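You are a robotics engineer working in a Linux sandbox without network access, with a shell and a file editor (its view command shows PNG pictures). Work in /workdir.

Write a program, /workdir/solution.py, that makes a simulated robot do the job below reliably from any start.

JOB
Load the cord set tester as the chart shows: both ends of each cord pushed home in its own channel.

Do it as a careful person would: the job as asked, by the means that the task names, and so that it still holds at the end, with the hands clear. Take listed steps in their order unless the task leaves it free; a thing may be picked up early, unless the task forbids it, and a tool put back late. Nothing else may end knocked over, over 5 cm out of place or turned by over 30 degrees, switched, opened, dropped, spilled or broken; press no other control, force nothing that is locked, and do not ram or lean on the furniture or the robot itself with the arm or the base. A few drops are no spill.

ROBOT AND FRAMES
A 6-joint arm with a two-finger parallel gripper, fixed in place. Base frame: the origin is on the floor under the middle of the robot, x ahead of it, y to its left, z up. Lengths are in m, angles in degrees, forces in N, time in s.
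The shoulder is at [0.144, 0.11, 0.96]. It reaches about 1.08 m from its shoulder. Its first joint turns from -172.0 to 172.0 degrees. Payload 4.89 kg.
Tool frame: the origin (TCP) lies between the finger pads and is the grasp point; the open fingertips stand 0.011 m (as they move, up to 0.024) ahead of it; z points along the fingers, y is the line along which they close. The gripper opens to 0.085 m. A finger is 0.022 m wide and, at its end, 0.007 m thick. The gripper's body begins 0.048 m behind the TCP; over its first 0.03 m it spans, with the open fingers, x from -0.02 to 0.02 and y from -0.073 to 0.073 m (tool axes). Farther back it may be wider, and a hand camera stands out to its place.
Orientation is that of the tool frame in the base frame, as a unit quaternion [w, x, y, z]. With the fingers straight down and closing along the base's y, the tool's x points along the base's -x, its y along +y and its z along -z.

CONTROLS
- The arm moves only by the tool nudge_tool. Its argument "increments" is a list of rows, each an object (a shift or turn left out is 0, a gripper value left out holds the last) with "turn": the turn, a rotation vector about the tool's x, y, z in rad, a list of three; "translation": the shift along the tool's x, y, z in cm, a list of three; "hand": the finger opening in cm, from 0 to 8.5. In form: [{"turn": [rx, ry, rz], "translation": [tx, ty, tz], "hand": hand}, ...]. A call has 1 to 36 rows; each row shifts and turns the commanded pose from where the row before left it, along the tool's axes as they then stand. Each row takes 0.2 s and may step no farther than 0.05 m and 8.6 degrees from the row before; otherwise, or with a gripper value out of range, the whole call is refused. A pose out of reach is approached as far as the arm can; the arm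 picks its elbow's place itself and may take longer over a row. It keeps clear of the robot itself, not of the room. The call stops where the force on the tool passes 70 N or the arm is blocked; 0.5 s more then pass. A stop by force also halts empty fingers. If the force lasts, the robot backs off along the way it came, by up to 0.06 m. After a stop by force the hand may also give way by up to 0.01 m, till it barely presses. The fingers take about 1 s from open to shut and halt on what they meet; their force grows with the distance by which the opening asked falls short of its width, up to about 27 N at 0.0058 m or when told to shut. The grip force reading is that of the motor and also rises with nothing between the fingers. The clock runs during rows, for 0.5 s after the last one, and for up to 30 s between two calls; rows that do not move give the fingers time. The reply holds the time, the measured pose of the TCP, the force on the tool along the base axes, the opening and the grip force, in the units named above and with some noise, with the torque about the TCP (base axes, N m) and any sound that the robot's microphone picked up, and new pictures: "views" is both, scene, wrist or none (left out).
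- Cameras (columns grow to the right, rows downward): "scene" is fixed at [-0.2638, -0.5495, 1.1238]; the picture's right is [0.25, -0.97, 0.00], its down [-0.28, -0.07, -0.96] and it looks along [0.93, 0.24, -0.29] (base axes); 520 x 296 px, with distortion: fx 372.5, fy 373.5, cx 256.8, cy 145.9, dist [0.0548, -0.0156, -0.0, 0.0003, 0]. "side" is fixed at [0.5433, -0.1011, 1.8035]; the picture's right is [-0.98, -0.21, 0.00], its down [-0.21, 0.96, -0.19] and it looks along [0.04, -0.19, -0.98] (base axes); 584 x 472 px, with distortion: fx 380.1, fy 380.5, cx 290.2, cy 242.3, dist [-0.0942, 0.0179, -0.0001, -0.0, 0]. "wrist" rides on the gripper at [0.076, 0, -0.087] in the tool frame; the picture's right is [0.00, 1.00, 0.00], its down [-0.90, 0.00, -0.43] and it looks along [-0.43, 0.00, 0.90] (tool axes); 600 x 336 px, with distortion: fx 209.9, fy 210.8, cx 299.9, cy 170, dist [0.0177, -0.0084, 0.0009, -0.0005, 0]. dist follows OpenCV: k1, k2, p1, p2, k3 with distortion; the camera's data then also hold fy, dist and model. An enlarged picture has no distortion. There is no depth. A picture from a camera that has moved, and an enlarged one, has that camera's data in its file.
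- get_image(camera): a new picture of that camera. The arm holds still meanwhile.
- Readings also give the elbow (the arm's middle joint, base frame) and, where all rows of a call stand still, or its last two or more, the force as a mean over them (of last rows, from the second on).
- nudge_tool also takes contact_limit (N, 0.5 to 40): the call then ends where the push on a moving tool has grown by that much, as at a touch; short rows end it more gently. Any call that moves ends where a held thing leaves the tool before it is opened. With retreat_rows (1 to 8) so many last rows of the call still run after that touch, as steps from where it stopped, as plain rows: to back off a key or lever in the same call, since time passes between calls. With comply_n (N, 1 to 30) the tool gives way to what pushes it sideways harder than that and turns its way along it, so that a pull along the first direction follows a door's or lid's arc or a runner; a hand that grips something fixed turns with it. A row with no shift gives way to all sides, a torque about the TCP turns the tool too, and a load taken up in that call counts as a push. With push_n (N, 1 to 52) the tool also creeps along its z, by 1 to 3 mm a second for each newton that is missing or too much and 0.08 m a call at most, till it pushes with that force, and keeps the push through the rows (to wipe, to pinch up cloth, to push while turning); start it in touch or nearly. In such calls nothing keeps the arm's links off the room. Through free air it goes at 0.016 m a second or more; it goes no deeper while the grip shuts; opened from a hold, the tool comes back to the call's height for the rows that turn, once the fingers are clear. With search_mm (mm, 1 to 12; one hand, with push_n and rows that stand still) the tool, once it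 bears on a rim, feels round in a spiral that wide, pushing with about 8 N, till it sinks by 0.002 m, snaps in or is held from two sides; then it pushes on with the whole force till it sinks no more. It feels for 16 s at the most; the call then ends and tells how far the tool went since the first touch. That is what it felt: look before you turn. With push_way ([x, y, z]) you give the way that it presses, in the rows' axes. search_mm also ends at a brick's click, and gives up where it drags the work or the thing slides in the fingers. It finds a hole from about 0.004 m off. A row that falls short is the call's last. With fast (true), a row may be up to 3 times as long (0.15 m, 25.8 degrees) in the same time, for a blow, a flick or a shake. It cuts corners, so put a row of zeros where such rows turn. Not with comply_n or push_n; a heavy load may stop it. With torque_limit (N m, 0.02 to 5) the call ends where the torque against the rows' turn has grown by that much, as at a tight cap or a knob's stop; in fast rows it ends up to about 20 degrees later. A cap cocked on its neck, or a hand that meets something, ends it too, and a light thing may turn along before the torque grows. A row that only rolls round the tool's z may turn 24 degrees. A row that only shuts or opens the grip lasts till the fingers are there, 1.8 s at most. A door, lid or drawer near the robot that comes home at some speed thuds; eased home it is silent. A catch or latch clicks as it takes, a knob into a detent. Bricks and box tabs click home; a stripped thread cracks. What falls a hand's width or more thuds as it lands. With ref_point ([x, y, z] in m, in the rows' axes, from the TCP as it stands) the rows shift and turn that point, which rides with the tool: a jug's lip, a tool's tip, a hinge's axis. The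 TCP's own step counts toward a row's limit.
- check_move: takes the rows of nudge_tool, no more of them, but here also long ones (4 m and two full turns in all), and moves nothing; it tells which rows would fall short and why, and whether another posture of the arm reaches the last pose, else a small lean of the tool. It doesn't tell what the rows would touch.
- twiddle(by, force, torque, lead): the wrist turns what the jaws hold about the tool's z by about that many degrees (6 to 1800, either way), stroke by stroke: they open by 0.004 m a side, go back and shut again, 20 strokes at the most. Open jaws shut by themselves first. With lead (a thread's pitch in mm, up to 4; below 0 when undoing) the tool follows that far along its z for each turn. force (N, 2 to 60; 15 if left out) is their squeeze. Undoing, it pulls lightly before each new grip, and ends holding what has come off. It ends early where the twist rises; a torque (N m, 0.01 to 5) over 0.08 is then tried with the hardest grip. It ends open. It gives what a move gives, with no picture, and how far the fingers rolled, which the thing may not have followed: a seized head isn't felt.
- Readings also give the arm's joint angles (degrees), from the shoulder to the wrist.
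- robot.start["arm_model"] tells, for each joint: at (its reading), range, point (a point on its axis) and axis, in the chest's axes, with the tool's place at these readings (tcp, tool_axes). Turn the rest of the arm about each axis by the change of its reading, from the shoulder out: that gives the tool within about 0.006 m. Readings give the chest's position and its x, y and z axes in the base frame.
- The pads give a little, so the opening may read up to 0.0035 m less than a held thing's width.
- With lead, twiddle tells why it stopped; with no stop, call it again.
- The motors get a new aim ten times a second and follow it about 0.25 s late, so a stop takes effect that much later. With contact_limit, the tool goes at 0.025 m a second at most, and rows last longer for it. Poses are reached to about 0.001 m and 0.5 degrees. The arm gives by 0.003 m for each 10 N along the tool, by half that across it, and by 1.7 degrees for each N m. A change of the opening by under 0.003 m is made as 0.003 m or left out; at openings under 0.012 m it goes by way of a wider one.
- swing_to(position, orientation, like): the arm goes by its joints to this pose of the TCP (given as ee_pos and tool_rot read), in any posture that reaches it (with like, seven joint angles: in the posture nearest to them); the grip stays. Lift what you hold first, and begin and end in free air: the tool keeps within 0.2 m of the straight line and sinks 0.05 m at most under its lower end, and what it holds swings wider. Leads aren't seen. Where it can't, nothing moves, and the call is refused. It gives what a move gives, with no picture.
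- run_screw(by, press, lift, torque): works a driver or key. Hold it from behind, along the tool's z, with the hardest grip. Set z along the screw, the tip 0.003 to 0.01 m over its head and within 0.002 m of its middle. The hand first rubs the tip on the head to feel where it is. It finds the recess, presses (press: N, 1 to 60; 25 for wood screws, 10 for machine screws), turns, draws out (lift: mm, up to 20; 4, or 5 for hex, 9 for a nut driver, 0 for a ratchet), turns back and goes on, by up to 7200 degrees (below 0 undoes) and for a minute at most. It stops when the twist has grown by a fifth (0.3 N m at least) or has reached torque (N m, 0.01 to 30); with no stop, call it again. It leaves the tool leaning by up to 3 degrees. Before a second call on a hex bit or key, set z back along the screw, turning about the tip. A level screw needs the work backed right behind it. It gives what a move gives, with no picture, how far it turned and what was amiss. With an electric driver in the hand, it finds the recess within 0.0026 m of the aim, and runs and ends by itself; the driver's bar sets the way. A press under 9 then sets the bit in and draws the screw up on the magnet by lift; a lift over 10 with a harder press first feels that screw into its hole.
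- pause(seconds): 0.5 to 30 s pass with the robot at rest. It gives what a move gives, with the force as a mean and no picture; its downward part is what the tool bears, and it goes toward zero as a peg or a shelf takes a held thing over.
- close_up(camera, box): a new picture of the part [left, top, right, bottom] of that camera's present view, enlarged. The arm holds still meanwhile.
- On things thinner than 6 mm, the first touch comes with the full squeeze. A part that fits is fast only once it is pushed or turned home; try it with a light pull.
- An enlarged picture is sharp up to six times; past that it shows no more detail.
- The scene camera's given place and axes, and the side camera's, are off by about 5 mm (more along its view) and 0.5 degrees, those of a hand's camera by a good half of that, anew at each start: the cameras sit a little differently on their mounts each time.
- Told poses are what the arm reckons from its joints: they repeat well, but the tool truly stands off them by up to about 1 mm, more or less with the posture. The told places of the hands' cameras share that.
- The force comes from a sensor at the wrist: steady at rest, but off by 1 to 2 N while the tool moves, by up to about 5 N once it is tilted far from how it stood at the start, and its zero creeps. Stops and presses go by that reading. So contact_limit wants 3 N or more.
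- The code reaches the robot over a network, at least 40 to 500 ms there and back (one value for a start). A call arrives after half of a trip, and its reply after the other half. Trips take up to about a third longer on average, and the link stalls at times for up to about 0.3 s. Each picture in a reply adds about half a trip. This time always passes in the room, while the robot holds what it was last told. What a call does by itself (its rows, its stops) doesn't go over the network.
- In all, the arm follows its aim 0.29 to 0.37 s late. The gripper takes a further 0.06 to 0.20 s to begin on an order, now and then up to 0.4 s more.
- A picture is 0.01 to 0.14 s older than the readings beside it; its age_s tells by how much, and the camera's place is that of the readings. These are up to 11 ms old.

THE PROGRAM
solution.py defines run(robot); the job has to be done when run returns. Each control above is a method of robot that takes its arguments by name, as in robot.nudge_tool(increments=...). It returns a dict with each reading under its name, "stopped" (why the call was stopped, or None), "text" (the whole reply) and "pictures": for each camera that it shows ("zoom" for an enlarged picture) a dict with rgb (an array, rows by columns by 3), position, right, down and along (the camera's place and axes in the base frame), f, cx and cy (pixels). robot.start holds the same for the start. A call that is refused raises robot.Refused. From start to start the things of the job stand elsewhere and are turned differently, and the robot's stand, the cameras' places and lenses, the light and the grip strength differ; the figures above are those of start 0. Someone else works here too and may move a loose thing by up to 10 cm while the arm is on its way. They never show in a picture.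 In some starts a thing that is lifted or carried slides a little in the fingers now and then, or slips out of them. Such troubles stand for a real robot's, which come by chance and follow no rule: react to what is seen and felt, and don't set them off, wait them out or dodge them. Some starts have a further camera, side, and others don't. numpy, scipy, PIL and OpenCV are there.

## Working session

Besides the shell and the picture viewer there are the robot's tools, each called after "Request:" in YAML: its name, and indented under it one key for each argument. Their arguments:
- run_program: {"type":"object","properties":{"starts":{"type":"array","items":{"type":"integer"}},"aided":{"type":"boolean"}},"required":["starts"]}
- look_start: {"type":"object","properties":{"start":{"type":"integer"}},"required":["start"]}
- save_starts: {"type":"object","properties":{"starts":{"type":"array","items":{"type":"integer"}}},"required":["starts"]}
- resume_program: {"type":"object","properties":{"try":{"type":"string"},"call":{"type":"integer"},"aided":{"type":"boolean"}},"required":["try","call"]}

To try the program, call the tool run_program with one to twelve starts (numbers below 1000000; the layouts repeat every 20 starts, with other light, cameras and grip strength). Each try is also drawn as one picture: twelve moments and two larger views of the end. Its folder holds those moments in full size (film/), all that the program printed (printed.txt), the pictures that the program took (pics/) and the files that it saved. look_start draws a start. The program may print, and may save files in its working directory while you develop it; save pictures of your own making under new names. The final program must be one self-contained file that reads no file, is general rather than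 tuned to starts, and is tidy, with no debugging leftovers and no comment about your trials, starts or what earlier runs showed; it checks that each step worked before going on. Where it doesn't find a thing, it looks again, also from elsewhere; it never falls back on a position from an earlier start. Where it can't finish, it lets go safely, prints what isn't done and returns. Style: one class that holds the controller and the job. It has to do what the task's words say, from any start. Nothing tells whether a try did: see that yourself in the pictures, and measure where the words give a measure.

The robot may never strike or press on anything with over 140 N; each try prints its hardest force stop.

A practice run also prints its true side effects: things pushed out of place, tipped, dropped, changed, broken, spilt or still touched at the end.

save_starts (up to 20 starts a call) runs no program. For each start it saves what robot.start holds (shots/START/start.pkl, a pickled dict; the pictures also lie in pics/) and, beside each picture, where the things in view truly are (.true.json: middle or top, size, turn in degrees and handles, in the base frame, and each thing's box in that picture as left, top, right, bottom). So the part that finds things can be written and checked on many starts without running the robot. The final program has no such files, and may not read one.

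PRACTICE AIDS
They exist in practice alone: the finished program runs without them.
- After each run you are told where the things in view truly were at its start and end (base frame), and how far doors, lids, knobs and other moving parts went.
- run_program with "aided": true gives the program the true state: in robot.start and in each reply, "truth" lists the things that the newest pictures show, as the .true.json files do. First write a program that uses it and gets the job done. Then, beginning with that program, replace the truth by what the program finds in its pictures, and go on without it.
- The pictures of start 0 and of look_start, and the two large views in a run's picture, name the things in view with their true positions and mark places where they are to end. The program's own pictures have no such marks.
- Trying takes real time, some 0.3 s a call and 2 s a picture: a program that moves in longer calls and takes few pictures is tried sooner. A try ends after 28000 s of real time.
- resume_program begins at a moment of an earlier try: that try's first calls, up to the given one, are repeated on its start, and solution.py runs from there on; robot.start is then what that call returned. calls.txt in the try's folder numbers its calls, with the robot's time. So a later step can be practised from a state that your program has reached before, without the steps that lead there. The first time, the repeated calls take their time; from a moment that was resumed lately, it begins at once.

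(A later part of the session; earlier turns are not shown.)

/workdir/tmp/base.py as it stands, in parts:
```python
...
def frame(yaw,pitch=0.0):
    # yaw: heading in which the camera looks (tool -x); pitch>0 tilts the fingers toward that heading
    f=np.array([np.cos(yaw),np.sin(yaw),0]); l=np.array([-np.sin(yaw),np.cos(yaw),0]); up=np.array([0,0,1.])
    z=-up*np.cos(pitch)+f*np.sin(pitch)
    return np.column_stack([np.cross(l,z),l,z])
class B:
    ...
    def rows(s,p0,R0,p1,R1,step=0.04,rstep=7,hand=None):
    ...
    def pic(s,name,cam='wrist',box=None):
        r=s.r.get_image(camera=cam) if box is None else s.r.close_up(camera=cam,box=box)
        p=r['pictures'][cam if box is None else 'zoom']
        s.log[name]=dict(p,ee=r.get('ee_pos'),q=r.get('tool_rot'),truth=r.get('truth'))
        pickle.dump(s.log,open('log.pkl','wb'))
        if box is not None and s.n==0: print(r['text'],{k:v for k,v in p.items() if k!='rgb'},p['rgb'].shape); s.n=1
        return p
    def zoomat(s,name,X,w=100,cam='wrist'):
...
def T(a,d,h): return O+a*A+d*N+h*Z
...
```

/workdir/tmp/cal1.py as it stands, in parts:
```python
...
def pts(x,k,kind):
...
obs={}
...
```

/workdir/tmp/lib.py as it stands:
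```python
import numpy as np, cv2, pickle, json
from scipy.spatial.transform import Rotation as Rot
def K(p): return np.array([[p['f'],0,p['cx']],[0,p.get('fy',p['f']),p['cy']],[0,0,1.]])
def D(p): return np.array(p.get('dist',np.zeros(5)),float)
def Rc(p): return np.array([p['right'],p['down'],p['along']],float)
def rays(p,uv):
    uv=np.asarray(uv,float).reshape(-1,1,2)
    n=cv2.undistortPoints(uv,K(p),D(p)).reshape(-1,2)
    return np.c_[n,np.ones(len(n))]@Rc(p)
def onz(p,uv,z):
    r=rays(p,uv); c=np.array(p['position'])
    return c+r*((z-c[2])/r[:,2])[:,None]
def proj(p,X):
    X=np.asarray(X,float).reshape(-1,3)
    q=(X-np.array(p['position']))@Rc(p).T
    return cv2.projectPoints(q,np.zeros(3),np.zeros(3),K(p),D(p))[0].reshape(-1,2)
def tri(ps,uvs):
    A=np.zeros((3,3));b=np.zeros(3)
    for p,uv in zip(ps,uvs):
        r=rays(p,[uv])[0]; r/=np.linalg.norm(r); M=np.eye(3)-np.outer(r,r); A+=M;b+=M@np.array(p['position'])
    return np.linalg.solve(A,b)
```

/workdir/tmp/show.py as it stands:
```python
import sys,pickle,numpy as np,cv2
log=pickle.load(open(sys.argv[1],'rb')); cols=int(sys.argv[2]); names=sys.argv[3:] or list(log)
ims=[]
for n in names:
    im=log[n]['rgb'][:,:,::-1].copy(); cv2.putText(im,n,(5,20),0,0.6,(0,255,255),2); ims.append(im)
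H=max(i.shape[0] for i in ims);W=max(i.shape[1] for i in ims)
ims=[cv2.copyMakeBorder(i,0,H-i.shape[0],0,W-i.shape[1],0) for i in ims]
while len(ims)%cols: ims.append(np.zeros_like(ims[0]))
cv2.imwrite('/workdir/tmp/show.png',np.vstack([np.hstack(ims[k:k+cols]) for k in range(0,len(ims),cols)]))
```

Request:
run_program:
  starts: [0]
  aided: true

```text
start 0: the program ran to its end; ended at 96 s after 73 calls; force stops 0; side effects: none; picture: runs/006_start0/film.png
truly, at the start (base frame, m): white cord middle [0.51, -0.268, 0.744]; white plug middle [0.612, -0.317, 0.749], turned -124.0 degrees; white connector middle [0.572, -0.362, 0.748], turned -132.0 degrees; orange cord middle [0.454, -0.36, 0.744]; orange plug middle [0.533, -0.44, 0.749], turned -149.0 degrees; orange connector middle [0.481, -0.469, 0.748], turned -157.0 degrees; black cord middle [0.647, -0.02, 0.742]; black plug middle [0.755, -0.054, 0.749], turned -115.0 degrees; black connector middle [0.722, -0.105, 0.748], turned -123.0 degrees; red cord middle [0.303, -0.486, 0.744]; red plug middle [0.409, -0.524, 0.749], turned -116.0 degrees; red connector middle [0.374, -0.573, 0.748], turned -124.0 degrees; yellow cord middle [0.663, -0.182, 0.744]; yellow plug middle [0.745, -0.261, 0.749], turned -150.0 degrees; yellow connector middle [0.693, -0.291, 0.748], turned -158.0 degrees
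truly, at the end (base frame, m): white cord middle [0.609, -0.304, 0.761]; white plug middle [0.7, -0.363, 0.78], turned -135.0 degrees; white connector middle [0.66, -0.402, 0.78], turned -135.0 degrees; orange cord middle [0.454, -0.36, 0.744]; orange plug middle [0.533, -0.44, 0.749], turned -149.0 degrees; orange connector middle [0.481, -0.469, 0.748], turned -157.0 degrees; black cord middle [0.647, -0.02, 0.742]; black plug middle [0.755, -0.054, 0.749], turned -115.0 degrees; black connector middle [0.722, -0.105, 0.748], turned -123.0 degrees; red cord middle [0.303, -0.486, 0.744]; red plug middle [0.409, -0.524, 0.749], turned -116.0 degrees; red connector middle [0.374, -0.573, 0.748], turned -124.0 degrees; yellow cord middle [0.663, -0.182, 0.744]; yellow plug middle [0.745, -0.261, 0.749], turned -150.0 degrees; yellow connector middle [0.693, -0.291, 0.748], turned -158.0 degrees
1, -0.03] [] None
3 [ 0.0004 -0.011  -0.0001] [ 1.3 -2.8  0. ] [0.03, 0.12, -0.06] [] None
4 [ 0.0006 -0.01   -0.    ] [ 1.1 -5.3  0.3] [-0.02, 0.13, -0.07] [] None
5 [ 0.0004 -0.0073 -0.0002] [ 0.6 -3.1  0.8] [0.02, 0.21, -0.06] [] None
6 [ 0.0005 -0.0061 -0.    ] [ 1.9 -5.2  1.5] [0.03, 0.18, -0.09] [] None
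7 [ 0.0004 -0.0053 -0.0001] [ 1.1 -9.   2. ] [-0.02, 0.13, -0.06] [] None
8 [ 0.0003 -0.0044 -0.0001] [  2.2 -13.1   2.8] [0.07, 0.21, -0.07] [] None
9 [ 0.0006 -0.0015 -0.0001] [ 0.8 -9.8  1.4] [0.06, 0.25, -0.05] [] None
10 [ 0.0002  0.0004 -0.0001] [  2.1 -10.9   1.8] [0.07, 0.2, -0.06] [] None
11 [ 0.0002  0.0005 -0.0001] [  2.2 -16.1   2.8] [0.07, 0.31, -0.05] [] None
12 [ 0.0003  0.0005 -0.0001] [  2.9 -23.1   3.7] [0.12, 0.26, -0.01] [] None
13 [ 0.0002  0.0008 -0.0003] [  2.4 -29.4   4.8] [0.13, 0.36, -0.04] [] None
t: 78.8
ee_pos: [0.6569, -0.3984, 0.7989]
tool_rot: [0.088, 0.38, 0.92, -0.036]
force: [-22.5, 19.1, 4.8]
mean force: [-22.32, 18.51, 4.86]
torque: [0.13, 0.36, -0.04]
opening: 0.0207
grasp_force: 27.1
joint angles: [-44.5, 40.3, 0.0, 92.7, 143.8, 90.1, 0.4]
elbow: [0.2609, -0.1868, 1.2839]
joints allow a turn about the tool's z of: [170.0, -170.0]
chest position: [-0.0004, 0.0005, 0.9599]
chest axes: [[1.0, 0.0, 0.0006], [0.0, 1.0, -0.0005], [-0.0006, 0.0005, 1.0]]
    conis white plug [-0.027 -0.013  0.04 ] yaw 0.0 tilt 90 thick 0.018
    conis white connector [ 0.029 -0.013  0.04 ] yaw 0.0 tilt 90 thick 0.016
go [ 0.6569 -0.3984  0.7989] -> [0.6568, -0.3983, 0.7988] [0.089, 0.38, 0.92, -0.037] F [0.3, 0.0, -0.2] open 0.036 None t 81.9
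go [ 0.6568 -0.3983  0.8788] -> [0.6616, -0.4032, 0.8798] [0.108, 0.38, 0.918, -0.045] F [0.4, 0.1, -0.3] open 0.036 None t 83.2
    conos white plug [-0.027 -0.013  0.04 ] yaw 0.0 tilt 90 thick 0.018
    conos white connector [ 0.029 -0.013  0.04 ] yaw 0.0 tilt 90 thick 0.016
go [ 0.3714 -0.4265  0.94  ] -> [0.3716, -0.4261, 0.9399] [0.0, 0.381, 0.925, 0.002] F [1.1, -0.6, -0.4] open 0.036 None t 86.5
go [ 0.2  -0.45  1.  ] -> [0.2003, -0.4496, 1.0007] [0.0, -0.102, 0.995, -0.001] F [0.6, -0.2, -0.5] open 0.0201 None t 89.3
[0.2003, -0.4496, 1.0007] [0.0, -0.102, 0.995, -0.001] 0.0201
go [ 0.2  -0.45  1.  ] -> [0.2002, -0.4497, 1.0005] [-0.001, -0.105, 0.994, -0.001] F [1.0, 0.1, -0.3] open 0.0348 None t 91.5
[0.2002, -0.4497, 1.0005] [-0.001, -0.105, 0.994, -0.001] 0.0348
go [ 0.2  -0.45  1.  ] -> [0.2001, -0.4497, 1.0005] [-0.002, 0.63, 0.777, -0.001] F [0.9, -0.2, -0.5] open 0.0348 None t 95.4
```

```bash
cd /workdir; r=$(ls -d runs/* | tail -1); grep -v ^go $r/printed.txt; python3 tmp/show.py $r/log.pkl 4
```

```text
[-0.01544322  0.          0.02046211]
5.98 times; it has an f, cx and cy of its own {'position': array([ 0.5303, -0.2595,  0.8344]), 'right': array([5.627e-01, 8.267e-01, 6.000e-04]), 'down': array([ 0.6553, -0.4465,  0.6093]), 'along': array([ 0.504 , -0.3424, -0.793 ]), 'f': 1254.9, 'cx': 305.2, 'cy': -172.4, 'age_s': 0.017} (332, 600, 3)
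    plugps white plug [-0.028 -0.042  0.04 ] yaw 0.0 tilt 90 thick 0.018
    plugps white connector [ 0.062 -0.099  0.008] yaw -21.0 tilt 90 thick 0.016
0 [ 0.0004 -0.0172  0.0003] [-0.1  0.3  0. ] [0.05, 0.07, -0.02] [] None
1 [ 0.0008 -0.0149  0.0004] [ 0.   0.  -0.2] [0.01, 0.02, 0.0] [] None
2 [ 0.0007 -0.0129 -0.0001] [ 0.1 -0.3 -0.3] [0.02, 0.0, -0.01] [] None
3 [ 0.0007 -0.0119 -0.0003] [-0.5 -3.6  0.1] [-0.03, 0.07, -0.02] [] None
4 [ 0.0008 -0.0109 -0.    ] [-0.6 -5.7  0.9] [-0.01, 0.09, -0.01] [] None
5 [ 0.0006 -0.0084 -0.0002] [ 0.  -3.4  0.2] [-0.01, 0.1, -0.03] [] None
6 [ 0.0005 -0.0066 -0.0003] [ 0.8 -6.3  1. ] [0.09, 0.09, -0.02] [] None
7 [ 0.0006 -0.0058 -0.0005] [  0.6 -10.    1.9] [0.05, 0.16, -0.05] [] None
8 [ 0.0009 -0.0049 -0.0003] [ -0.5 -13.5   2.5] [0.09, 0.21, -0.02] [] None
9 [ 0.0007 -0.0042 -0.0005] [  0.6 -17.3   3.9] [0.1, 0.22, -0.04] [] None
10 [ 0.0008 -0.0005 -0.0004] [  1.  -10.7   2. ] [0.01, 0.18, -0.06] [] None
11 [ 0.0007 -0.0003 -0.0004] [  1.3 -17.7   1.5] [0.09, 0.19, 0.0] [] None
12 [ 0.0008 -0.0004 -0.0003] [  2.7 -23.2   2.2] [0.1, 0.19, -0.01] [] None
13 [ 0.0008 -0.0001 -0.0007] [  2.3 -29.6   4.5] [0.17, 0.35, -0.02] [] None
t: 35.9
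ee_pos: [0.6954, -0.3583, 0.7965]
tool_rot: [0.087, 0.383, 0.919, -0.037]
force: [-22.6, 19.3, 4.5]
mean force: [-22.53, 18.94, 4.5]
torque: [0.17, 0.35, -0.02]
opening: 0.024
grasp_force: 26.5
joint angles: [-39.6, 41.8, 0.0, 90.1, 142.8, 91.1, 5.4]
elbow: [0.2832, -0.1749, 1.2771]
joints allow a turn about the tool's z of: [170.0, -180.0]
chest position: [-0.0004, 0.0005, 0.9599]
chest axes: [[1.0, 0.0, 0.0006], [0.0, 1.0, -0.0005], [-0.0006, 0.0005, 1.0]]
    plugis white plug [-0.027 -0.013  0.04 ] yaw 0.0 tilt 90 thick 0.018
    plugis white connector [ 0.063 -0.095  0.008] yaw -33.0 tilt 90 thick 0.016
    plugos white plug [-0.027 -0.013  0.04 ] yaw 0.0 tilt 90 thick 0.018
    plugos white connector [ 0.063 -0.095  0.008] yaw -33.0 tilt 90 thick 0.016
    mid white plug [-0.027 -0.013  0.04 ] yaw 0.0 tilt 90 thick 0.018
    mid white connector [ 0.063 -0.095  0.008] yaw -33.0 tilt 90 thick 0.016
[-0.01476457  0.          0.02239439]
    conps white plug [-0.027 -0.013  0.04 ] yaw 0.0 tilt 90 thick 0.018
    conps white connector [ 0.029 -0.043  0.039] yaw 0.0 tilt 90 thick 0.016
0 [ 0.0001 -0.0166  0.0001] [-0.8  0.2 -0.1] [-0.03, 0.1, -0.03] [] None
1 [ 0.0003 -0.0146 -0.0002] [-0.4  0.9 -0.6] [0.04, 0.12, -0.02] [] None
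2 [ 0.0004 -0.0126  0.    ] [-0.1 -0.1 -0.1] [-0.01, 0.1, -0.03] [] None
3 [ 0.0004 -0.011  -0.0001] [ 1.3 -2.8  0. ] [0.03, 0.12, -0.06] [] None
4 [ 0.0006 -0.01   -0.    ] [ 1.1 -5.3  0.3] [-0.02, 0.13, -0.07] [] None
5 [ 0.0004 -0.0073 -0.0002] [ 0.6 -3.1  0.8] [0.02, 0.21, -0.06] [] None
6 [ 0.0005 -0.0061 -0.    ] [ 1.9 -5.2  1.5] [0.03, 0.18, -0.09] [] None
7 [ 0.0004 -0.0053 -0.0001] [ 1.1 -9.   2. ] [-0.02, 0.13, -0.06] [] None
8 [ 0.0003 -0.0044 -0.0001] [  2.2 -13.1   2.8] [0.07, 0.21, -0.07] [] None
9 [ 0.0006 -0.0015 -0.0001] [ 0.8 -9.8  1.4] [0.06, 0.25, -0.05] [] None
10 [ 0.0002  0.0004 -0.0001] [  2.1 -10.9   1.8] [0.07, 0.2, -0.06] [] None
11 [ 0.0002  0.0005 -0.0001] [  2.2 -16.1   2.8] [0.07, 0.31, -0.05] [] None
12 [ 0.0003  0.0005 -0.0001] [  2.9 -23.1   3.7] [0.12, 0.26, -0.01] [] None
13 [ 0.0002  0.0008 -0.0003] [  2.4 -29.4   4.8] [0.13, 0.36, -0.04] [] None
t: 78.8
ee_pos: [0.6569, -0.3984, 0.7989]
tool_rot: [0.088, 0.38, 0.92, -0.036]
force: [-22.5, 19.1, 4.8]
mean force: [-22.32, 18.51, 4.86]
torque: [0.13, 0.36, -0.04]
opening: 0.0207
grasp_force: 27.1
joint angles: [-44.5, 40.3, 0.0, 92.7, 143.8, 90.1, 0.4]
elbow: [0.2609, -0.1868, 1.2839]
joints allow a turn about the tool's z of: [170.0, -170.0]
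chest position: [-0.0004, 0.0005, 0.9599]
chest axes: [[1.0, 0.0, 0.0006], [0.0, 1.0, -0.0005], [-0.0006, 0.0005, 1.0]]
    conis white plug [-0.027 -0.013  0.04 ] yaw 0.0 tilt 90 thick 0.018
    conis white connector [ 0.029 -0.013  0.04 ] yaw 0.0 tilt 90 thick 0.016
    conos white plug [-0.027 -0.013  0.04 ] yaw 0.0 tilt 90 thick 0.018
    conos white connector [ 0.029 -0.013  0.04 ] yaw 0.0 tilt 90 thick 0.016
[0.2003, -0.4496, 1.0007] [0.0, -0.102, 0.995, -0.001] 0.0201
[0.2002, -0.4497, 1.0005] [-0.001, -0.105, 0.994, -0.001] 0.0348
```

View /workdir/tmp/show.png

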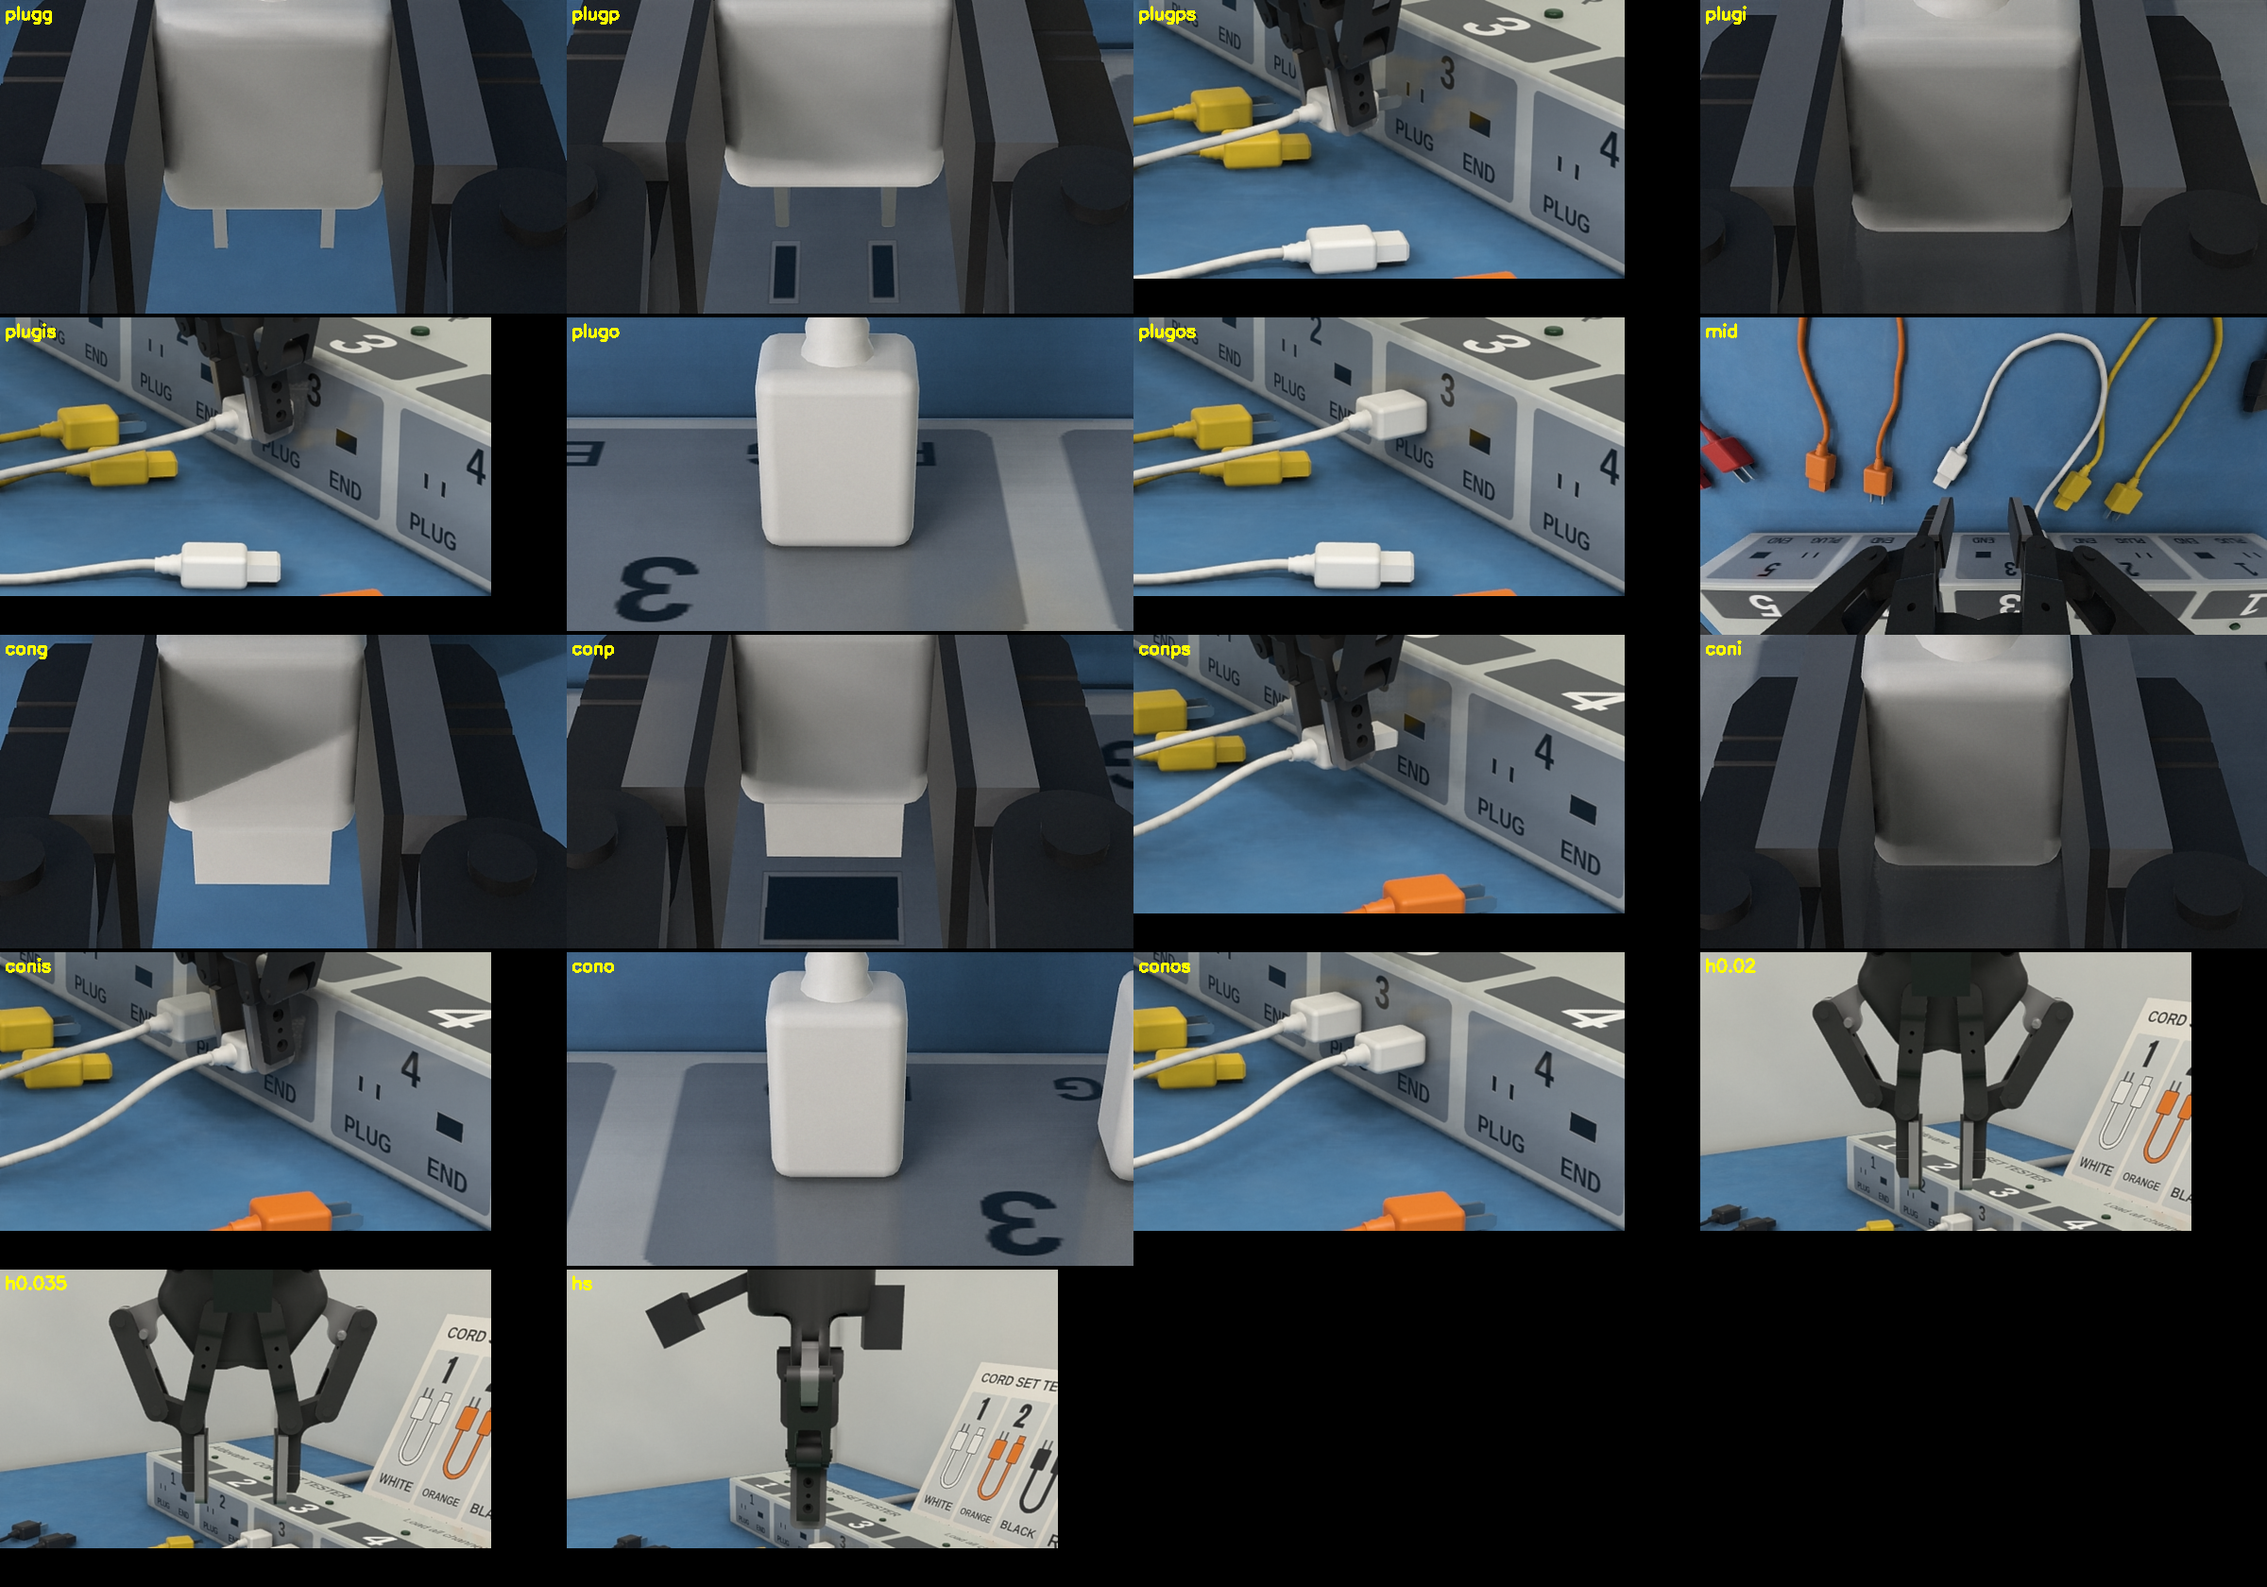

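```bash
cd /workdir; python3 - <<'E'
import sys; sys.path.insert(0,'/workdir/tmp')
from lib import *
L=pickle.load(open('/workdir/runs/003_start0/log.pkl','rb'));L.update(pickle.load(open('/workdir/runs/004_start0/log.pkl','rb')))
he=np.array([0.00332,0.00247,0.0015,0.00488,-0.00631,-0.00396])
def corr(p,he):
    R=Rc(p); q=dict(p); q['position']=np.array(p['position'])+R.T@he[:3]; R=Rot.from_rotvec(he[3:]).as_matrix().T@R
    q['right'],q['down'],q['along']=R; return q
n=np.array([0.7071,-0.7071,0]); a=np.array([-0.7071,-0.7071,0]); o=np.array([0.6896,-0.3911,0.74]);Z=np.array([0,0,1.])
def view(p,X):
    u=proj(p,X).reshape(X.shape[:2]+(2,)).astype(np.float32); return cv2.remap(p['rgb'][:,:,::-1],u[...,0],u[...,1],cv2.INTER_CUBIC)
out=[]
A,H=np.meshgrid(np.arange(-0.4,0.4,0.0005),np.arange(0.1,-0.02,-0.0005))
for k in ('tilt','v5'): out.append(view(corr(L[k],he),o+A[...,None]*a+H[...,None]*Z))
A,Dd=np.meshgrid(np.arange(-0.4,0.4,0.0005),np.arange(0.13,-0.02,-0.0005))
S=pickle.load(open('shots/0/start.pkl','rb'))['pictures']
for p in (corr(L['high'],he),corr(S['wrist'],he),S['side']): out.append(view(p,o+A[...,None]*a+Dd[...,None]*n+0.08*Z))
cv2.imwrite('tmp/show.png',np.vstack(out))
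E
grep ^go runs/006_start0/printed.txt | sed -n 1,14p
```

```text
go [ 0.6066 -0.3119  0.8262] -> [0.6056, -0.3119, 0.826] [0.098, 0.293, 0.951, -0.031] F [0.8, 0.2, 0.1] open 0.0384 None t 2.6
go [ 0.6066 -0.3119  0.7662] -> [0.6083, -0.3117, 0.7665] [0.1, 0.293, 0.951, -0.031] F [0.3, -0.1, 0.2] open 0.0384 None t 3.9
go [ 0.6066 -0.3119  0.7662] -> [0.606, -0.312, 0.7666] [0.1, 0.293, 0.951, -0.031] F [0.9, -0.2, -0.4] open 0.0384 None t 5.1
go [ 0.6066 -0.3119  0.7662] -> [0.6071, -0.3117, 0.7658] [0.1, 0.293, 0.951, -0.031] F [-0.3, -0.4, 1.0] open 0.024 None t 6.8
go [ 0.6066 -0.3119  0.7972] -> [0.6061, -0.312, 0.7973] [0.1, 0.293, 0.951, -0.031] F [0.3, -0.3, -0.6] open 0.024 None t 8.7
go [ 0.6745 -0.3364  0.7968] -> [0.6743, -0.3354, 0.7966] [0.099, 0.378, 0.92, -0.04] F [0.4, 0.2, -0.5] open 0.024 None t 10.0
go [ 0.6745 -0.3364  0.7968] -> [0.6747, -0.3373, 0.7966] [0.097, 0.383, 0.918, -0.037] F [0.2, 0.2, -0.1] open 0.024 None t 11.2
go [ 0.6823 -0.3442  0.7968] -> [0.6828, -0.3438, 0.7972] [0.096, 0.378, 0.92, -0.042] F [0.0, 0.0, -0.2] open 0.024 None t 13.1
go [ 0.6823 -0.3442  0.7968] -> [0.6817, -0.3438, 0.7971] [0.096, 0.382, 0.918, -0.043] F [0.7, 0.3, -0.3] open 0.024 None t 14.2
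go [ 0.6954 -0.3583  0.7965] -> [0.6954, -0.3585, 0.7964] [0.089, 0.382, 0.919, -0.037] F [0.6, 0.3, -0.3] open 0.036 None t 38.8
go [ 0.6954 -0.3585  0.8764] -> [0.7011, -0.3635, 0.8772] [0.103, 0.381, 0.918, -0.043] F [0.7, 0.0, -0.1] open 0.036 None t 40.1
go [ 0.5977 -0.3416  0.86  ] -> [0.5976, -0.342, 0.8596] [0.001, 0.383, 0.924, 0.0] F [0.6, 0.1, -0.3] open 0.036 None t 42.5
go [ 0.5767 -0.362   0.8262] -> [0.5772, -0.3628, 0.8269] [0.081, 0.625, 0.774, -0.064] F [0.7, 0.2, -0.4] open 0.0387 None t 44.8
go [ 0.5767 -0.362   0.7662] -> [0.576, -0.3619, 0.7654] [0.083, 0.624, 0.774, -0.067] F [0.0, -0.1, 0.0] open 0.0387 None t 46.2
```

View /workdir/tmp/show.png

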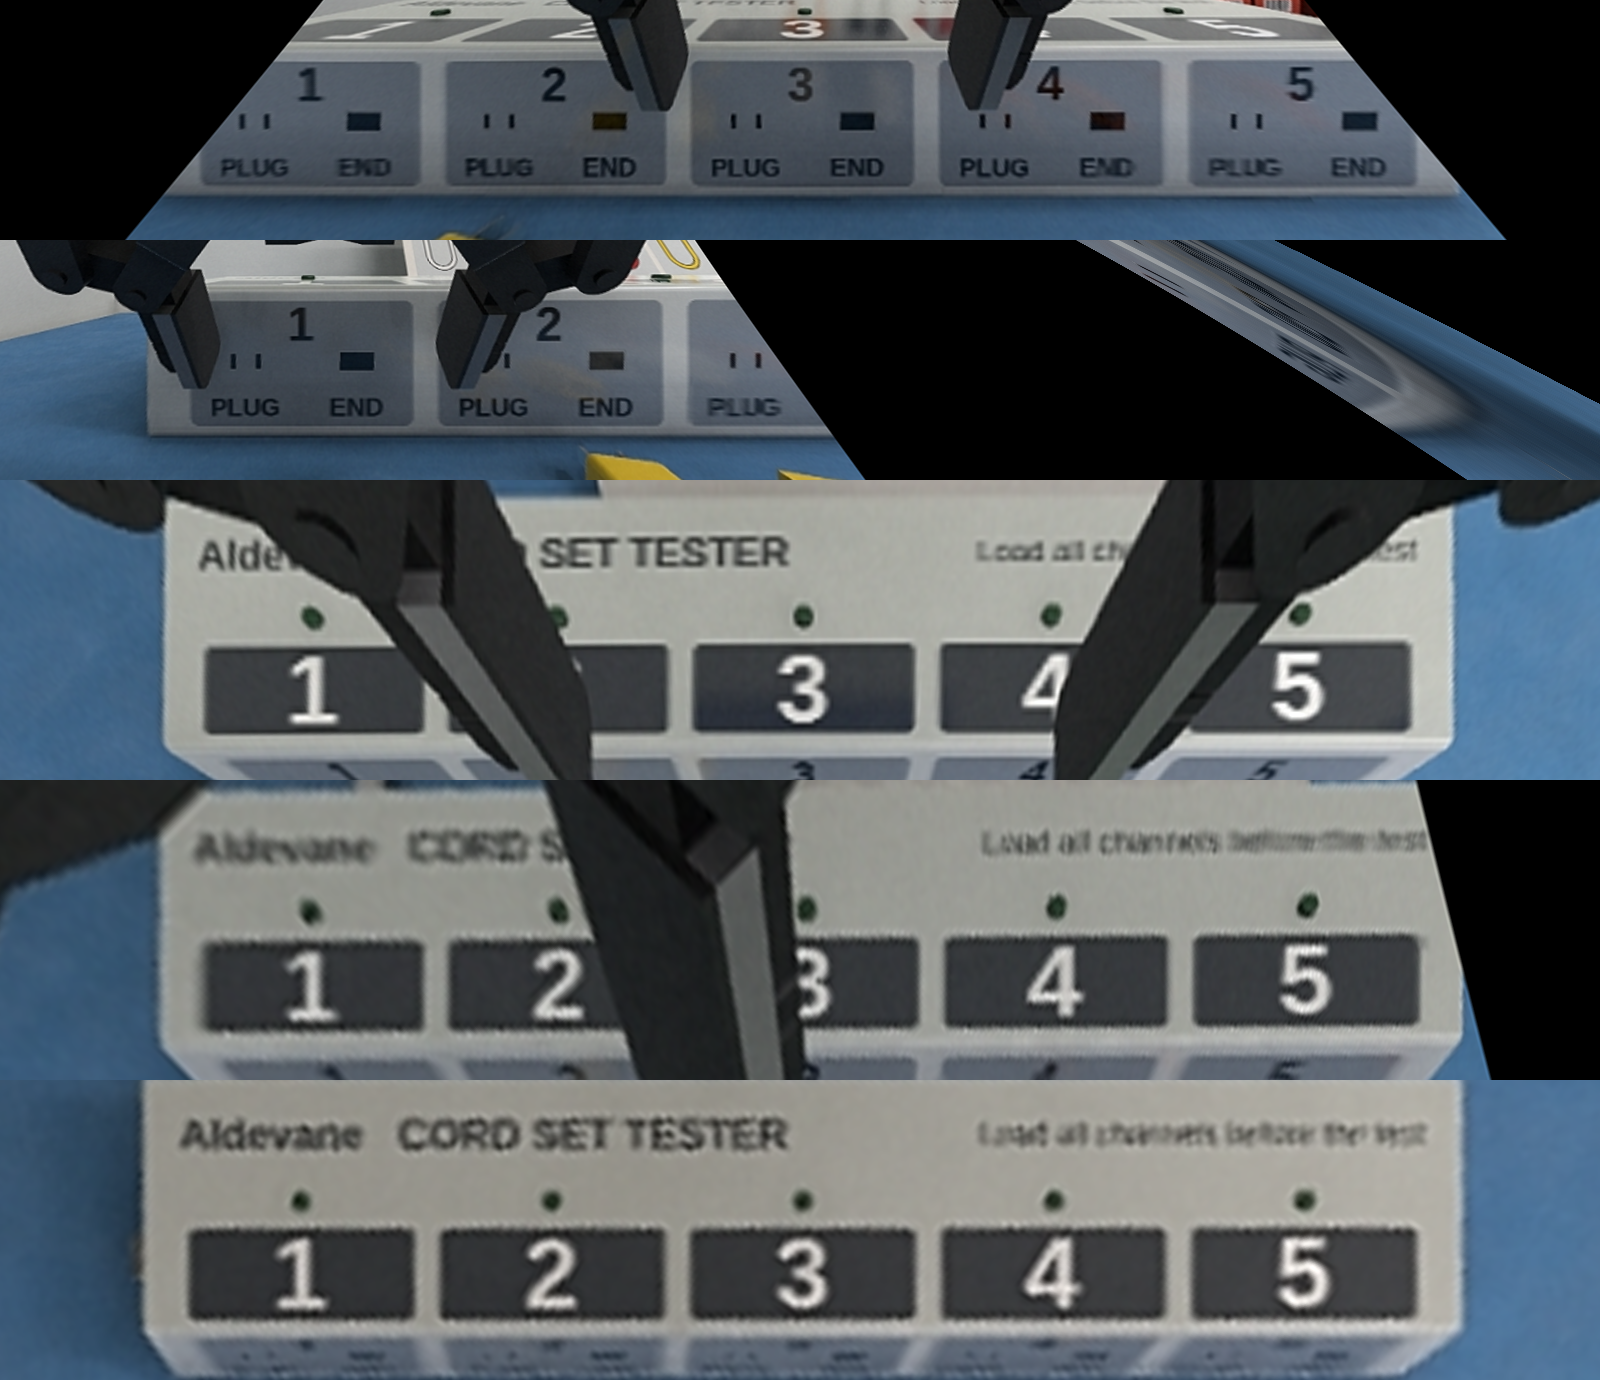

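```bash
cd /workdir; cat >> tmp/cal1.py <<'E'
print('-----')
for free in ([],[0],[1],[0,1],[0,1,2,3]):
  def res3(y):
    x=y[:18].copy(); r=[]; x[10:13]=0.125,0.028,0.00635; e=np.zeros(4); e[free]=y[66:70][free]; x[17]=e[1]
    for (k,kind),(u,nn) in obs.items():
        he=x[4:10]+y[18+6*k:24+6*k]; p=corr(L[f'{kind}{k}'],he); p['fy']=p['f']*(1+e[0]+e[2]); p['f']=p['f']*(1+e[0]); p['cy']=p['cy']+(p['cy']-166)*e[3]
        r.append(((proj(p,pts(x,k,kind)[0])-u)*nn).sum(1)/0.3/3)
    r.append((y[18:66].reshape(-1,6)/([0.0002]*3+[0.0005]*3)).ravel()); r.append(y[66:]); r.append((y[:18]-x)[[10,11,12,17]])
    return np.concatenate(r)
  s=least_squares(res3,np.r_[x,np.zeros(52)],loss='soft_l1',x_scale='jac'); y=s.x
  print(free,round(s.cost,1),y[:10].round(4),(y[13:17]*1000).round(2),y[66:].round(5),np.median(abs(s.fun[:-56]))*0.9)
E
python3 tmp/cal1.py | sed -n '/-----/,$p'
```

```text
-----
[] 67.0 [ 0.6894 -0.3916  0.7793 -0.7856  0.0021  0.0021  0.0005  0.0062 -0.0039 -0.0109] [ 2.7   7.44 17.22 10.  ] [0. 0. 0. 0.] 0.24544554494901802
[0] 64.2 [ 0.6892 -0.3917  0.7795 -0.7856  0.0018  0.0033  0.0059  0.0133 -0.0033 -0.0111] [ 2.7   7.42 17.21  9.97] [-0.0359  0.      0.      0.    ] 0.24247006724029832
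[1] 53.0 [ 0.6895 -0.3915  0.7794 -0.7858  0.0021  0.0018  0.0005  0.0044 -0.0016 -0.0052] [ 2.7   7.43 17.23 10.  ] [ 0.      -0.00039  0.       0.     ] 0.12149367196742342
[0, 1] 50.3 [ 0.6894 -0.3916  0.7797 -0.7858  0.0019  0.003   0.0058  0.0114 -0.0014 -0.0053] [ 2.7   7.42 17.22  9.98] [-0.03489 -0.00038  0.       0.     ] 0.13040199545082518
[0, 1, 2, 3] 47.0 [ 0.6894 -0.3916  0.7798 -0.786   0.0021  0.0045  0.0047  0.024  -0.0022 -0.0053] [ 2.7   7.72 17.23 10.39] [-0.03103 -0.00039 -0.03584 -0.01739] 0.1322219424330797
```

```bash
cd /workdir; cat tmp/base.py > solution.py; cat >> solution.py <<'E'
def run(robot):
    b=B(robot); th=np.radians(12)
    cmd=[b.p,b.R]
    def go(p,R,hand=None,step=0.04,extra=0,**kw):
        b.last=robot.nudge_tool(increments=b.rows(cmd[0],cmd[1],np.array(p),R,step=step,hand=hand)+[{}]*extra,**kw); cmd[:]=np.array(p),R
    print(robot.check_move(increments=[{'translation':[-80,0,0]}])['text'])
    print(robot.check_move(increments=[{'translation':[-5,0,0]}]))
    for kind,front,yaw,a in (('plug',np.array([0.6229,-0.3229,0.749]),-0.5968,-0.0275),('con',None,None,0.0285)):
        if front is None:
            go(T(0.03,-0.1,0.12),frame(YAW)); b.pic('mid')
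            t=[t for t in b.log['mid']['truth'] if t['name']=='white connector'][0]; yaw=np.radians(t['yaw']+90)
            front=np.array(t['centre'])+0.0135*np.array([np.cos(yaw),np.sin(yaw),0])
        f=np.array([np.cos(yaw),np.sin(yaw),0]); R=frame(yaw,th)
        g=front-0.016*f; g[2]=0.74+0.009; g=g-R[:,2]*(0.0262-0.009)/np.cos(th)
        go(g+0.06*Z,R,hand=0.038); go(g,R); go(g,R,hand=0)
        off=b.R.T@(front-b.p); off[1]=0
        go(g+0.031*Z,R,step=0.015)
        tip=off+R.T@f*0.015
        for da,dh,dp,dy in [(0,0,0,0),(1,0,0,0),(1.5,0,0,0),(2,0,0,0),(3,0,0,0),(-1.5,0,0,0),(-2.5,0,0,0),(0,1,0,0),(0,1.5,0,0),(0,2,0,0),(0,3,0,0),(0,-1,0,0),(0,-1.5,0,0),(0,-2,0,0),(0,-3,0,0),(0,0,0,4),(0,0,5,0),(0,0,-5,0),(0,0,0,0)]:
            R=frame(YAW+np.radians(dy),th+np.radians(dp)); p=T(a+da/1000,-0.005,0.04+dh/1000)-R@tip
            go(p,R); q0=b.p+b.R@tip-O
            go(p+0.012*N,R,step=0.002,extra=2)
            q=b.p+b.R@tip-O; F=np.array(b.last['force']); print(kind,(da,dh,dp,dy),'pre',np.round([q0@A-a,q0@N,q0[2]-0.04],4)*1000,'end',np.round([q@A-a,q@N,q[2]-0.04],4)*1000,np.round([F@A,F@N,F[2]],1),b.last['stopped'])
            go(p-0.003*N,R,step=0.003)
        b.zoomat(kind+'p',T(a,-0.025,0.04),120)
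        R=frame(YAW,th); p=T(a,-0.005,0.04)-R@tip; go(p,R)
        go(p+0.032*N,R,step=0.002,contact_limit=26); q=b.p+b.R@tip-O; print(q@N,b.last['text'])
        b.last=robot.nudge_tool(increments=[{},{}]); q=b.p+b.R@tip-O; print('zero',q@N,b.last['force'])
        b.last=robot.nudge_tool(increments=[{'hand':3.6},{}]); q=b.p+b.R@tip-O; print('open',q@N,b.last['force'])
        cmd[:]=b.p,b.R
        go(b.p+0.06*Z,b.R); print('after',(b.p-cmd[0])*1000)
        cmd[:]=b.p,b.R
    r=robot.close_up(camera='wrist',box=[250,150,350,280]); print(r['text'],r['pictures']['zoom']['rgb'].shape)
    r=robot.close_up(camera='wrist',box=[270,150,330,250]); print(r['text'],r['pictures']['zoom']['rgb'].shape)
    r=robot.close_up(camera='wrist',box=[0,0,600,200]); print(r['text'],r['pictures']['zoom']['rgb'].shape)
E
```

```text
(no output)
```

Request:
run_program:
  starts: [0]
  aided: true

```text
start 0: the program ran to its end; ended at 251 s after 141 calls; force stops 0; side effects: none; picture: runs/007_start0/film.png
truly, at the start (base frame, m): white cord middle [0.51, -0.268, 0.744]; white plug middle [0.612, -0.317, 0.749], turned -124.0 degrees; white connector middle [0.572, -0.362, 0.748], turned -132.0 degrees; orange cord middle [0.454, -0.36, 0.744]; orange plug middle [0.533, -0.44, 0.749], turned -149.0 degrees; orange connector middle [0.481, -0.469, 0.748], turned -157.0 degrees; black cord middle [0.647, -0.02, 0.742]; black plug middle [0.755, -0.054, 0.749], turned -115.0 degrees; black connector middle [0.722, -0.105, 0.748], turned -123.0 degrees; red cord middle [0.303, -0.486, 0.744]; red plug middle [0.409, -0.524, 0.749], turned -116.0 degrees; red connector middle [0.374, -0.573, 0.748], turned -124.0 degrees; yellow cord middle [0.663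, -0.182, 0.744]; yellow plug middle [0.745, -0.261, 0.749], turned -150.0 degrees; yellow connector middle [0.693, -0.291, 0.748], turned -158.0 degrees
truly, at the end (base frame, m): white cord middle [0.606, -0.294, 0.752]; white plug middle [0.699, -0.362, 0.78], turned -135.0 degrees; white connector middle [0.648, -0.393, 0.748], turned -137.0 degrees; orange cord middle [0.454, -0.36, 0.744]; orange plug middle [0.533, -0.44, 0.749], turned -149.0 degrees; orange connector middle [0.481, -0.469, 0.748], turned -157.0 degrees; black cord middle [0.647, -0.02, 0.742]; black plug middle [0.755, -0.054, 0.749], turned -115.0 degrees; black connector middle [0.722, -0.105, 0.748], turned -123.0 degrees; red cord middle [0.303, -0.486, 0.744]; red plug middle [0.409, -0.524, 0.749], turned -116.0 degrees; red connector middle [0.374, -0.573, 0.748], turned -124.0 degrees; yellow cord middle [0.663, -0.182, 0.744]; yellow plug middle [0.745, -0.261, 0.749], turned -150.0 degrees; yellow connector middle [0.693, -0.291, 0.748], turned -158.0 degrees; loading chart middle [0.85, -0.664, 0.873], turned -135.0 degrees
16278110499727716 [0.9, -0.1, -0.4]
after [-1.4  2.4  1.5]
con (0, 0, 0, 0) pre [-0.  -5.1 -0.7] end [0.4 5.8 0.1] [-0.1 -3.3  1.5] None
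con (1, 0, 0, 0) pre [ 1.3 -4.4  0. ] end [ 0.4  6.  -0.1] [-3.5 -4.7  1.1] None
con (1.5, 0, 0, 0) pre [ 1.7 -4.   0.2] end [0.4 6.2 0.2] [-3.7 -5.4  0.5] None
con (2, 0, 0, 0) pre [ 2.5 -4.3  0.1] end [ 2.5  1.6 -0.2] [ -1.1 -21.9   4. ] None
con (3, 0, 0, 0) pre [ 3.9 -3.5 -0.2] end [ 3.5  1.4 -0. ] [ -0.6 -21.4   3.2] None
con (-1.5, 0, 0, 0) pre [-1.  -3.2  0.1] end [-0.2  3.6 -0.4] [  4.1 -17.4   3.8] None
con (-2.5, 0, 0, 0) pre [-1.8 -3.   0.2] end [-2.   1.4 -0.4] [  1.6 -25.6   4.3] None
con (0, 1, 0, 0) pre [-0.  -2.5  1.3] end [ 0.2  9.  -0.1] [-1.4 -2.7 -0.7] None
con (0, 1.5, 0, 0) pre [ 0.5 -2.6  2.4] end [0.3 1.6 2.4] [  0.9 -26.1   4.4] None
con (0, 2, 0, 0) pre [ 1.  -1.6  2.3] end [0.1 1.7 1.6] [ -0.5 -27.5   3.4] None
con (0, 3, 0, 0) pre [ 0.1 -1.3  3.6] end [0.8 2.2 2.9] [  1.9 -28.5   4. ] None
con (0, -1, 0, 0) pre [ 0.1 -1.3 -0.2] end [ 0.1  9.5 -0.8] [-1.3 -2.7 -0.7] None
con (0, -1.5, 0, 0) pre [ 0.1 -1.  -0.7] end [ 0.4 10.1 -1. ] [-0.8 -4.4  1.8] None
con (0, -2, 0, 0) pre [ 0.6 -0.5 -1.1] end [ 0.2 10.3 -1.3] [-0.6 -5.8  1.8] None
con (0, -3, 0, 0) pre [ 0.8 -0.4 -2.3] end [ 0.2 10.5 -1.2] [-0.8 -7.3  3.7] None
con (0, 0, 0, 4) pre [0.6 0.6 1. ] end [-0.1  9.6 -3.3] [-0.9 -7.7 -5.4] None
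con (0, 0, 5, 0) pre [0.  0.4 1.3] end [-0.5  5.2 -1.5] [  0.6 -23.5   0.9] None
con (0, 0, -5, 0) pre [-0.1  1.1  0.6] end [-0.2  4.1  0.1] [  0.8 -24.9   4.8] None
con (0, 0, 0, 0) pre [-0.1  0.4  1.5] end [-0.4  5.2  0. ] [ -0.1 -23.4   3.4] None
0.005635904944893394 t: 245.0
ee_pos: [0.6488, -0.3909, 0.7986]
tool_rot: [0.093, 0.381, 0.919, -0.038]
force: [0.5, 1.4, -0.9]
torque: [-0.02, 0.23, -0.02]
opening: 0.0207
grasp_force: 26.5
joint angles: [-44.5, 39.0, 0.0, 95.4, 145.9, 90.1, 0.5]
elbow: [0.256, -0.1831, 1.2898]
joints allow a turn about the tool's z of: [170.0, -170.0]
chest position: [0.0, -0.0, 0.96]
chest axes: [[1.0, 0.0, 0.0], [0.0, 1.0, 0.0], [0.0, 0.0, 1.0]]
stopped in row 8: the force on the tool changed by as much as was asked; the commanded pose now lies on the row's line, as far along as the tool got
zero 0.005249584078202195 [-0.4, 1.0, -0.6]
open 0.005367272706370629 [1.1, 0.3, -0.5]
after [ 0.1 -0.6 -0.2]
2.58 times; it has an f, cx and cy of its own (332, 600, 3)
3.34 times; it has an f, cx and cy of its own (332, 600, 3)
0.98 times; it has an f, cx and cy of its own (332, 600, 3)
```

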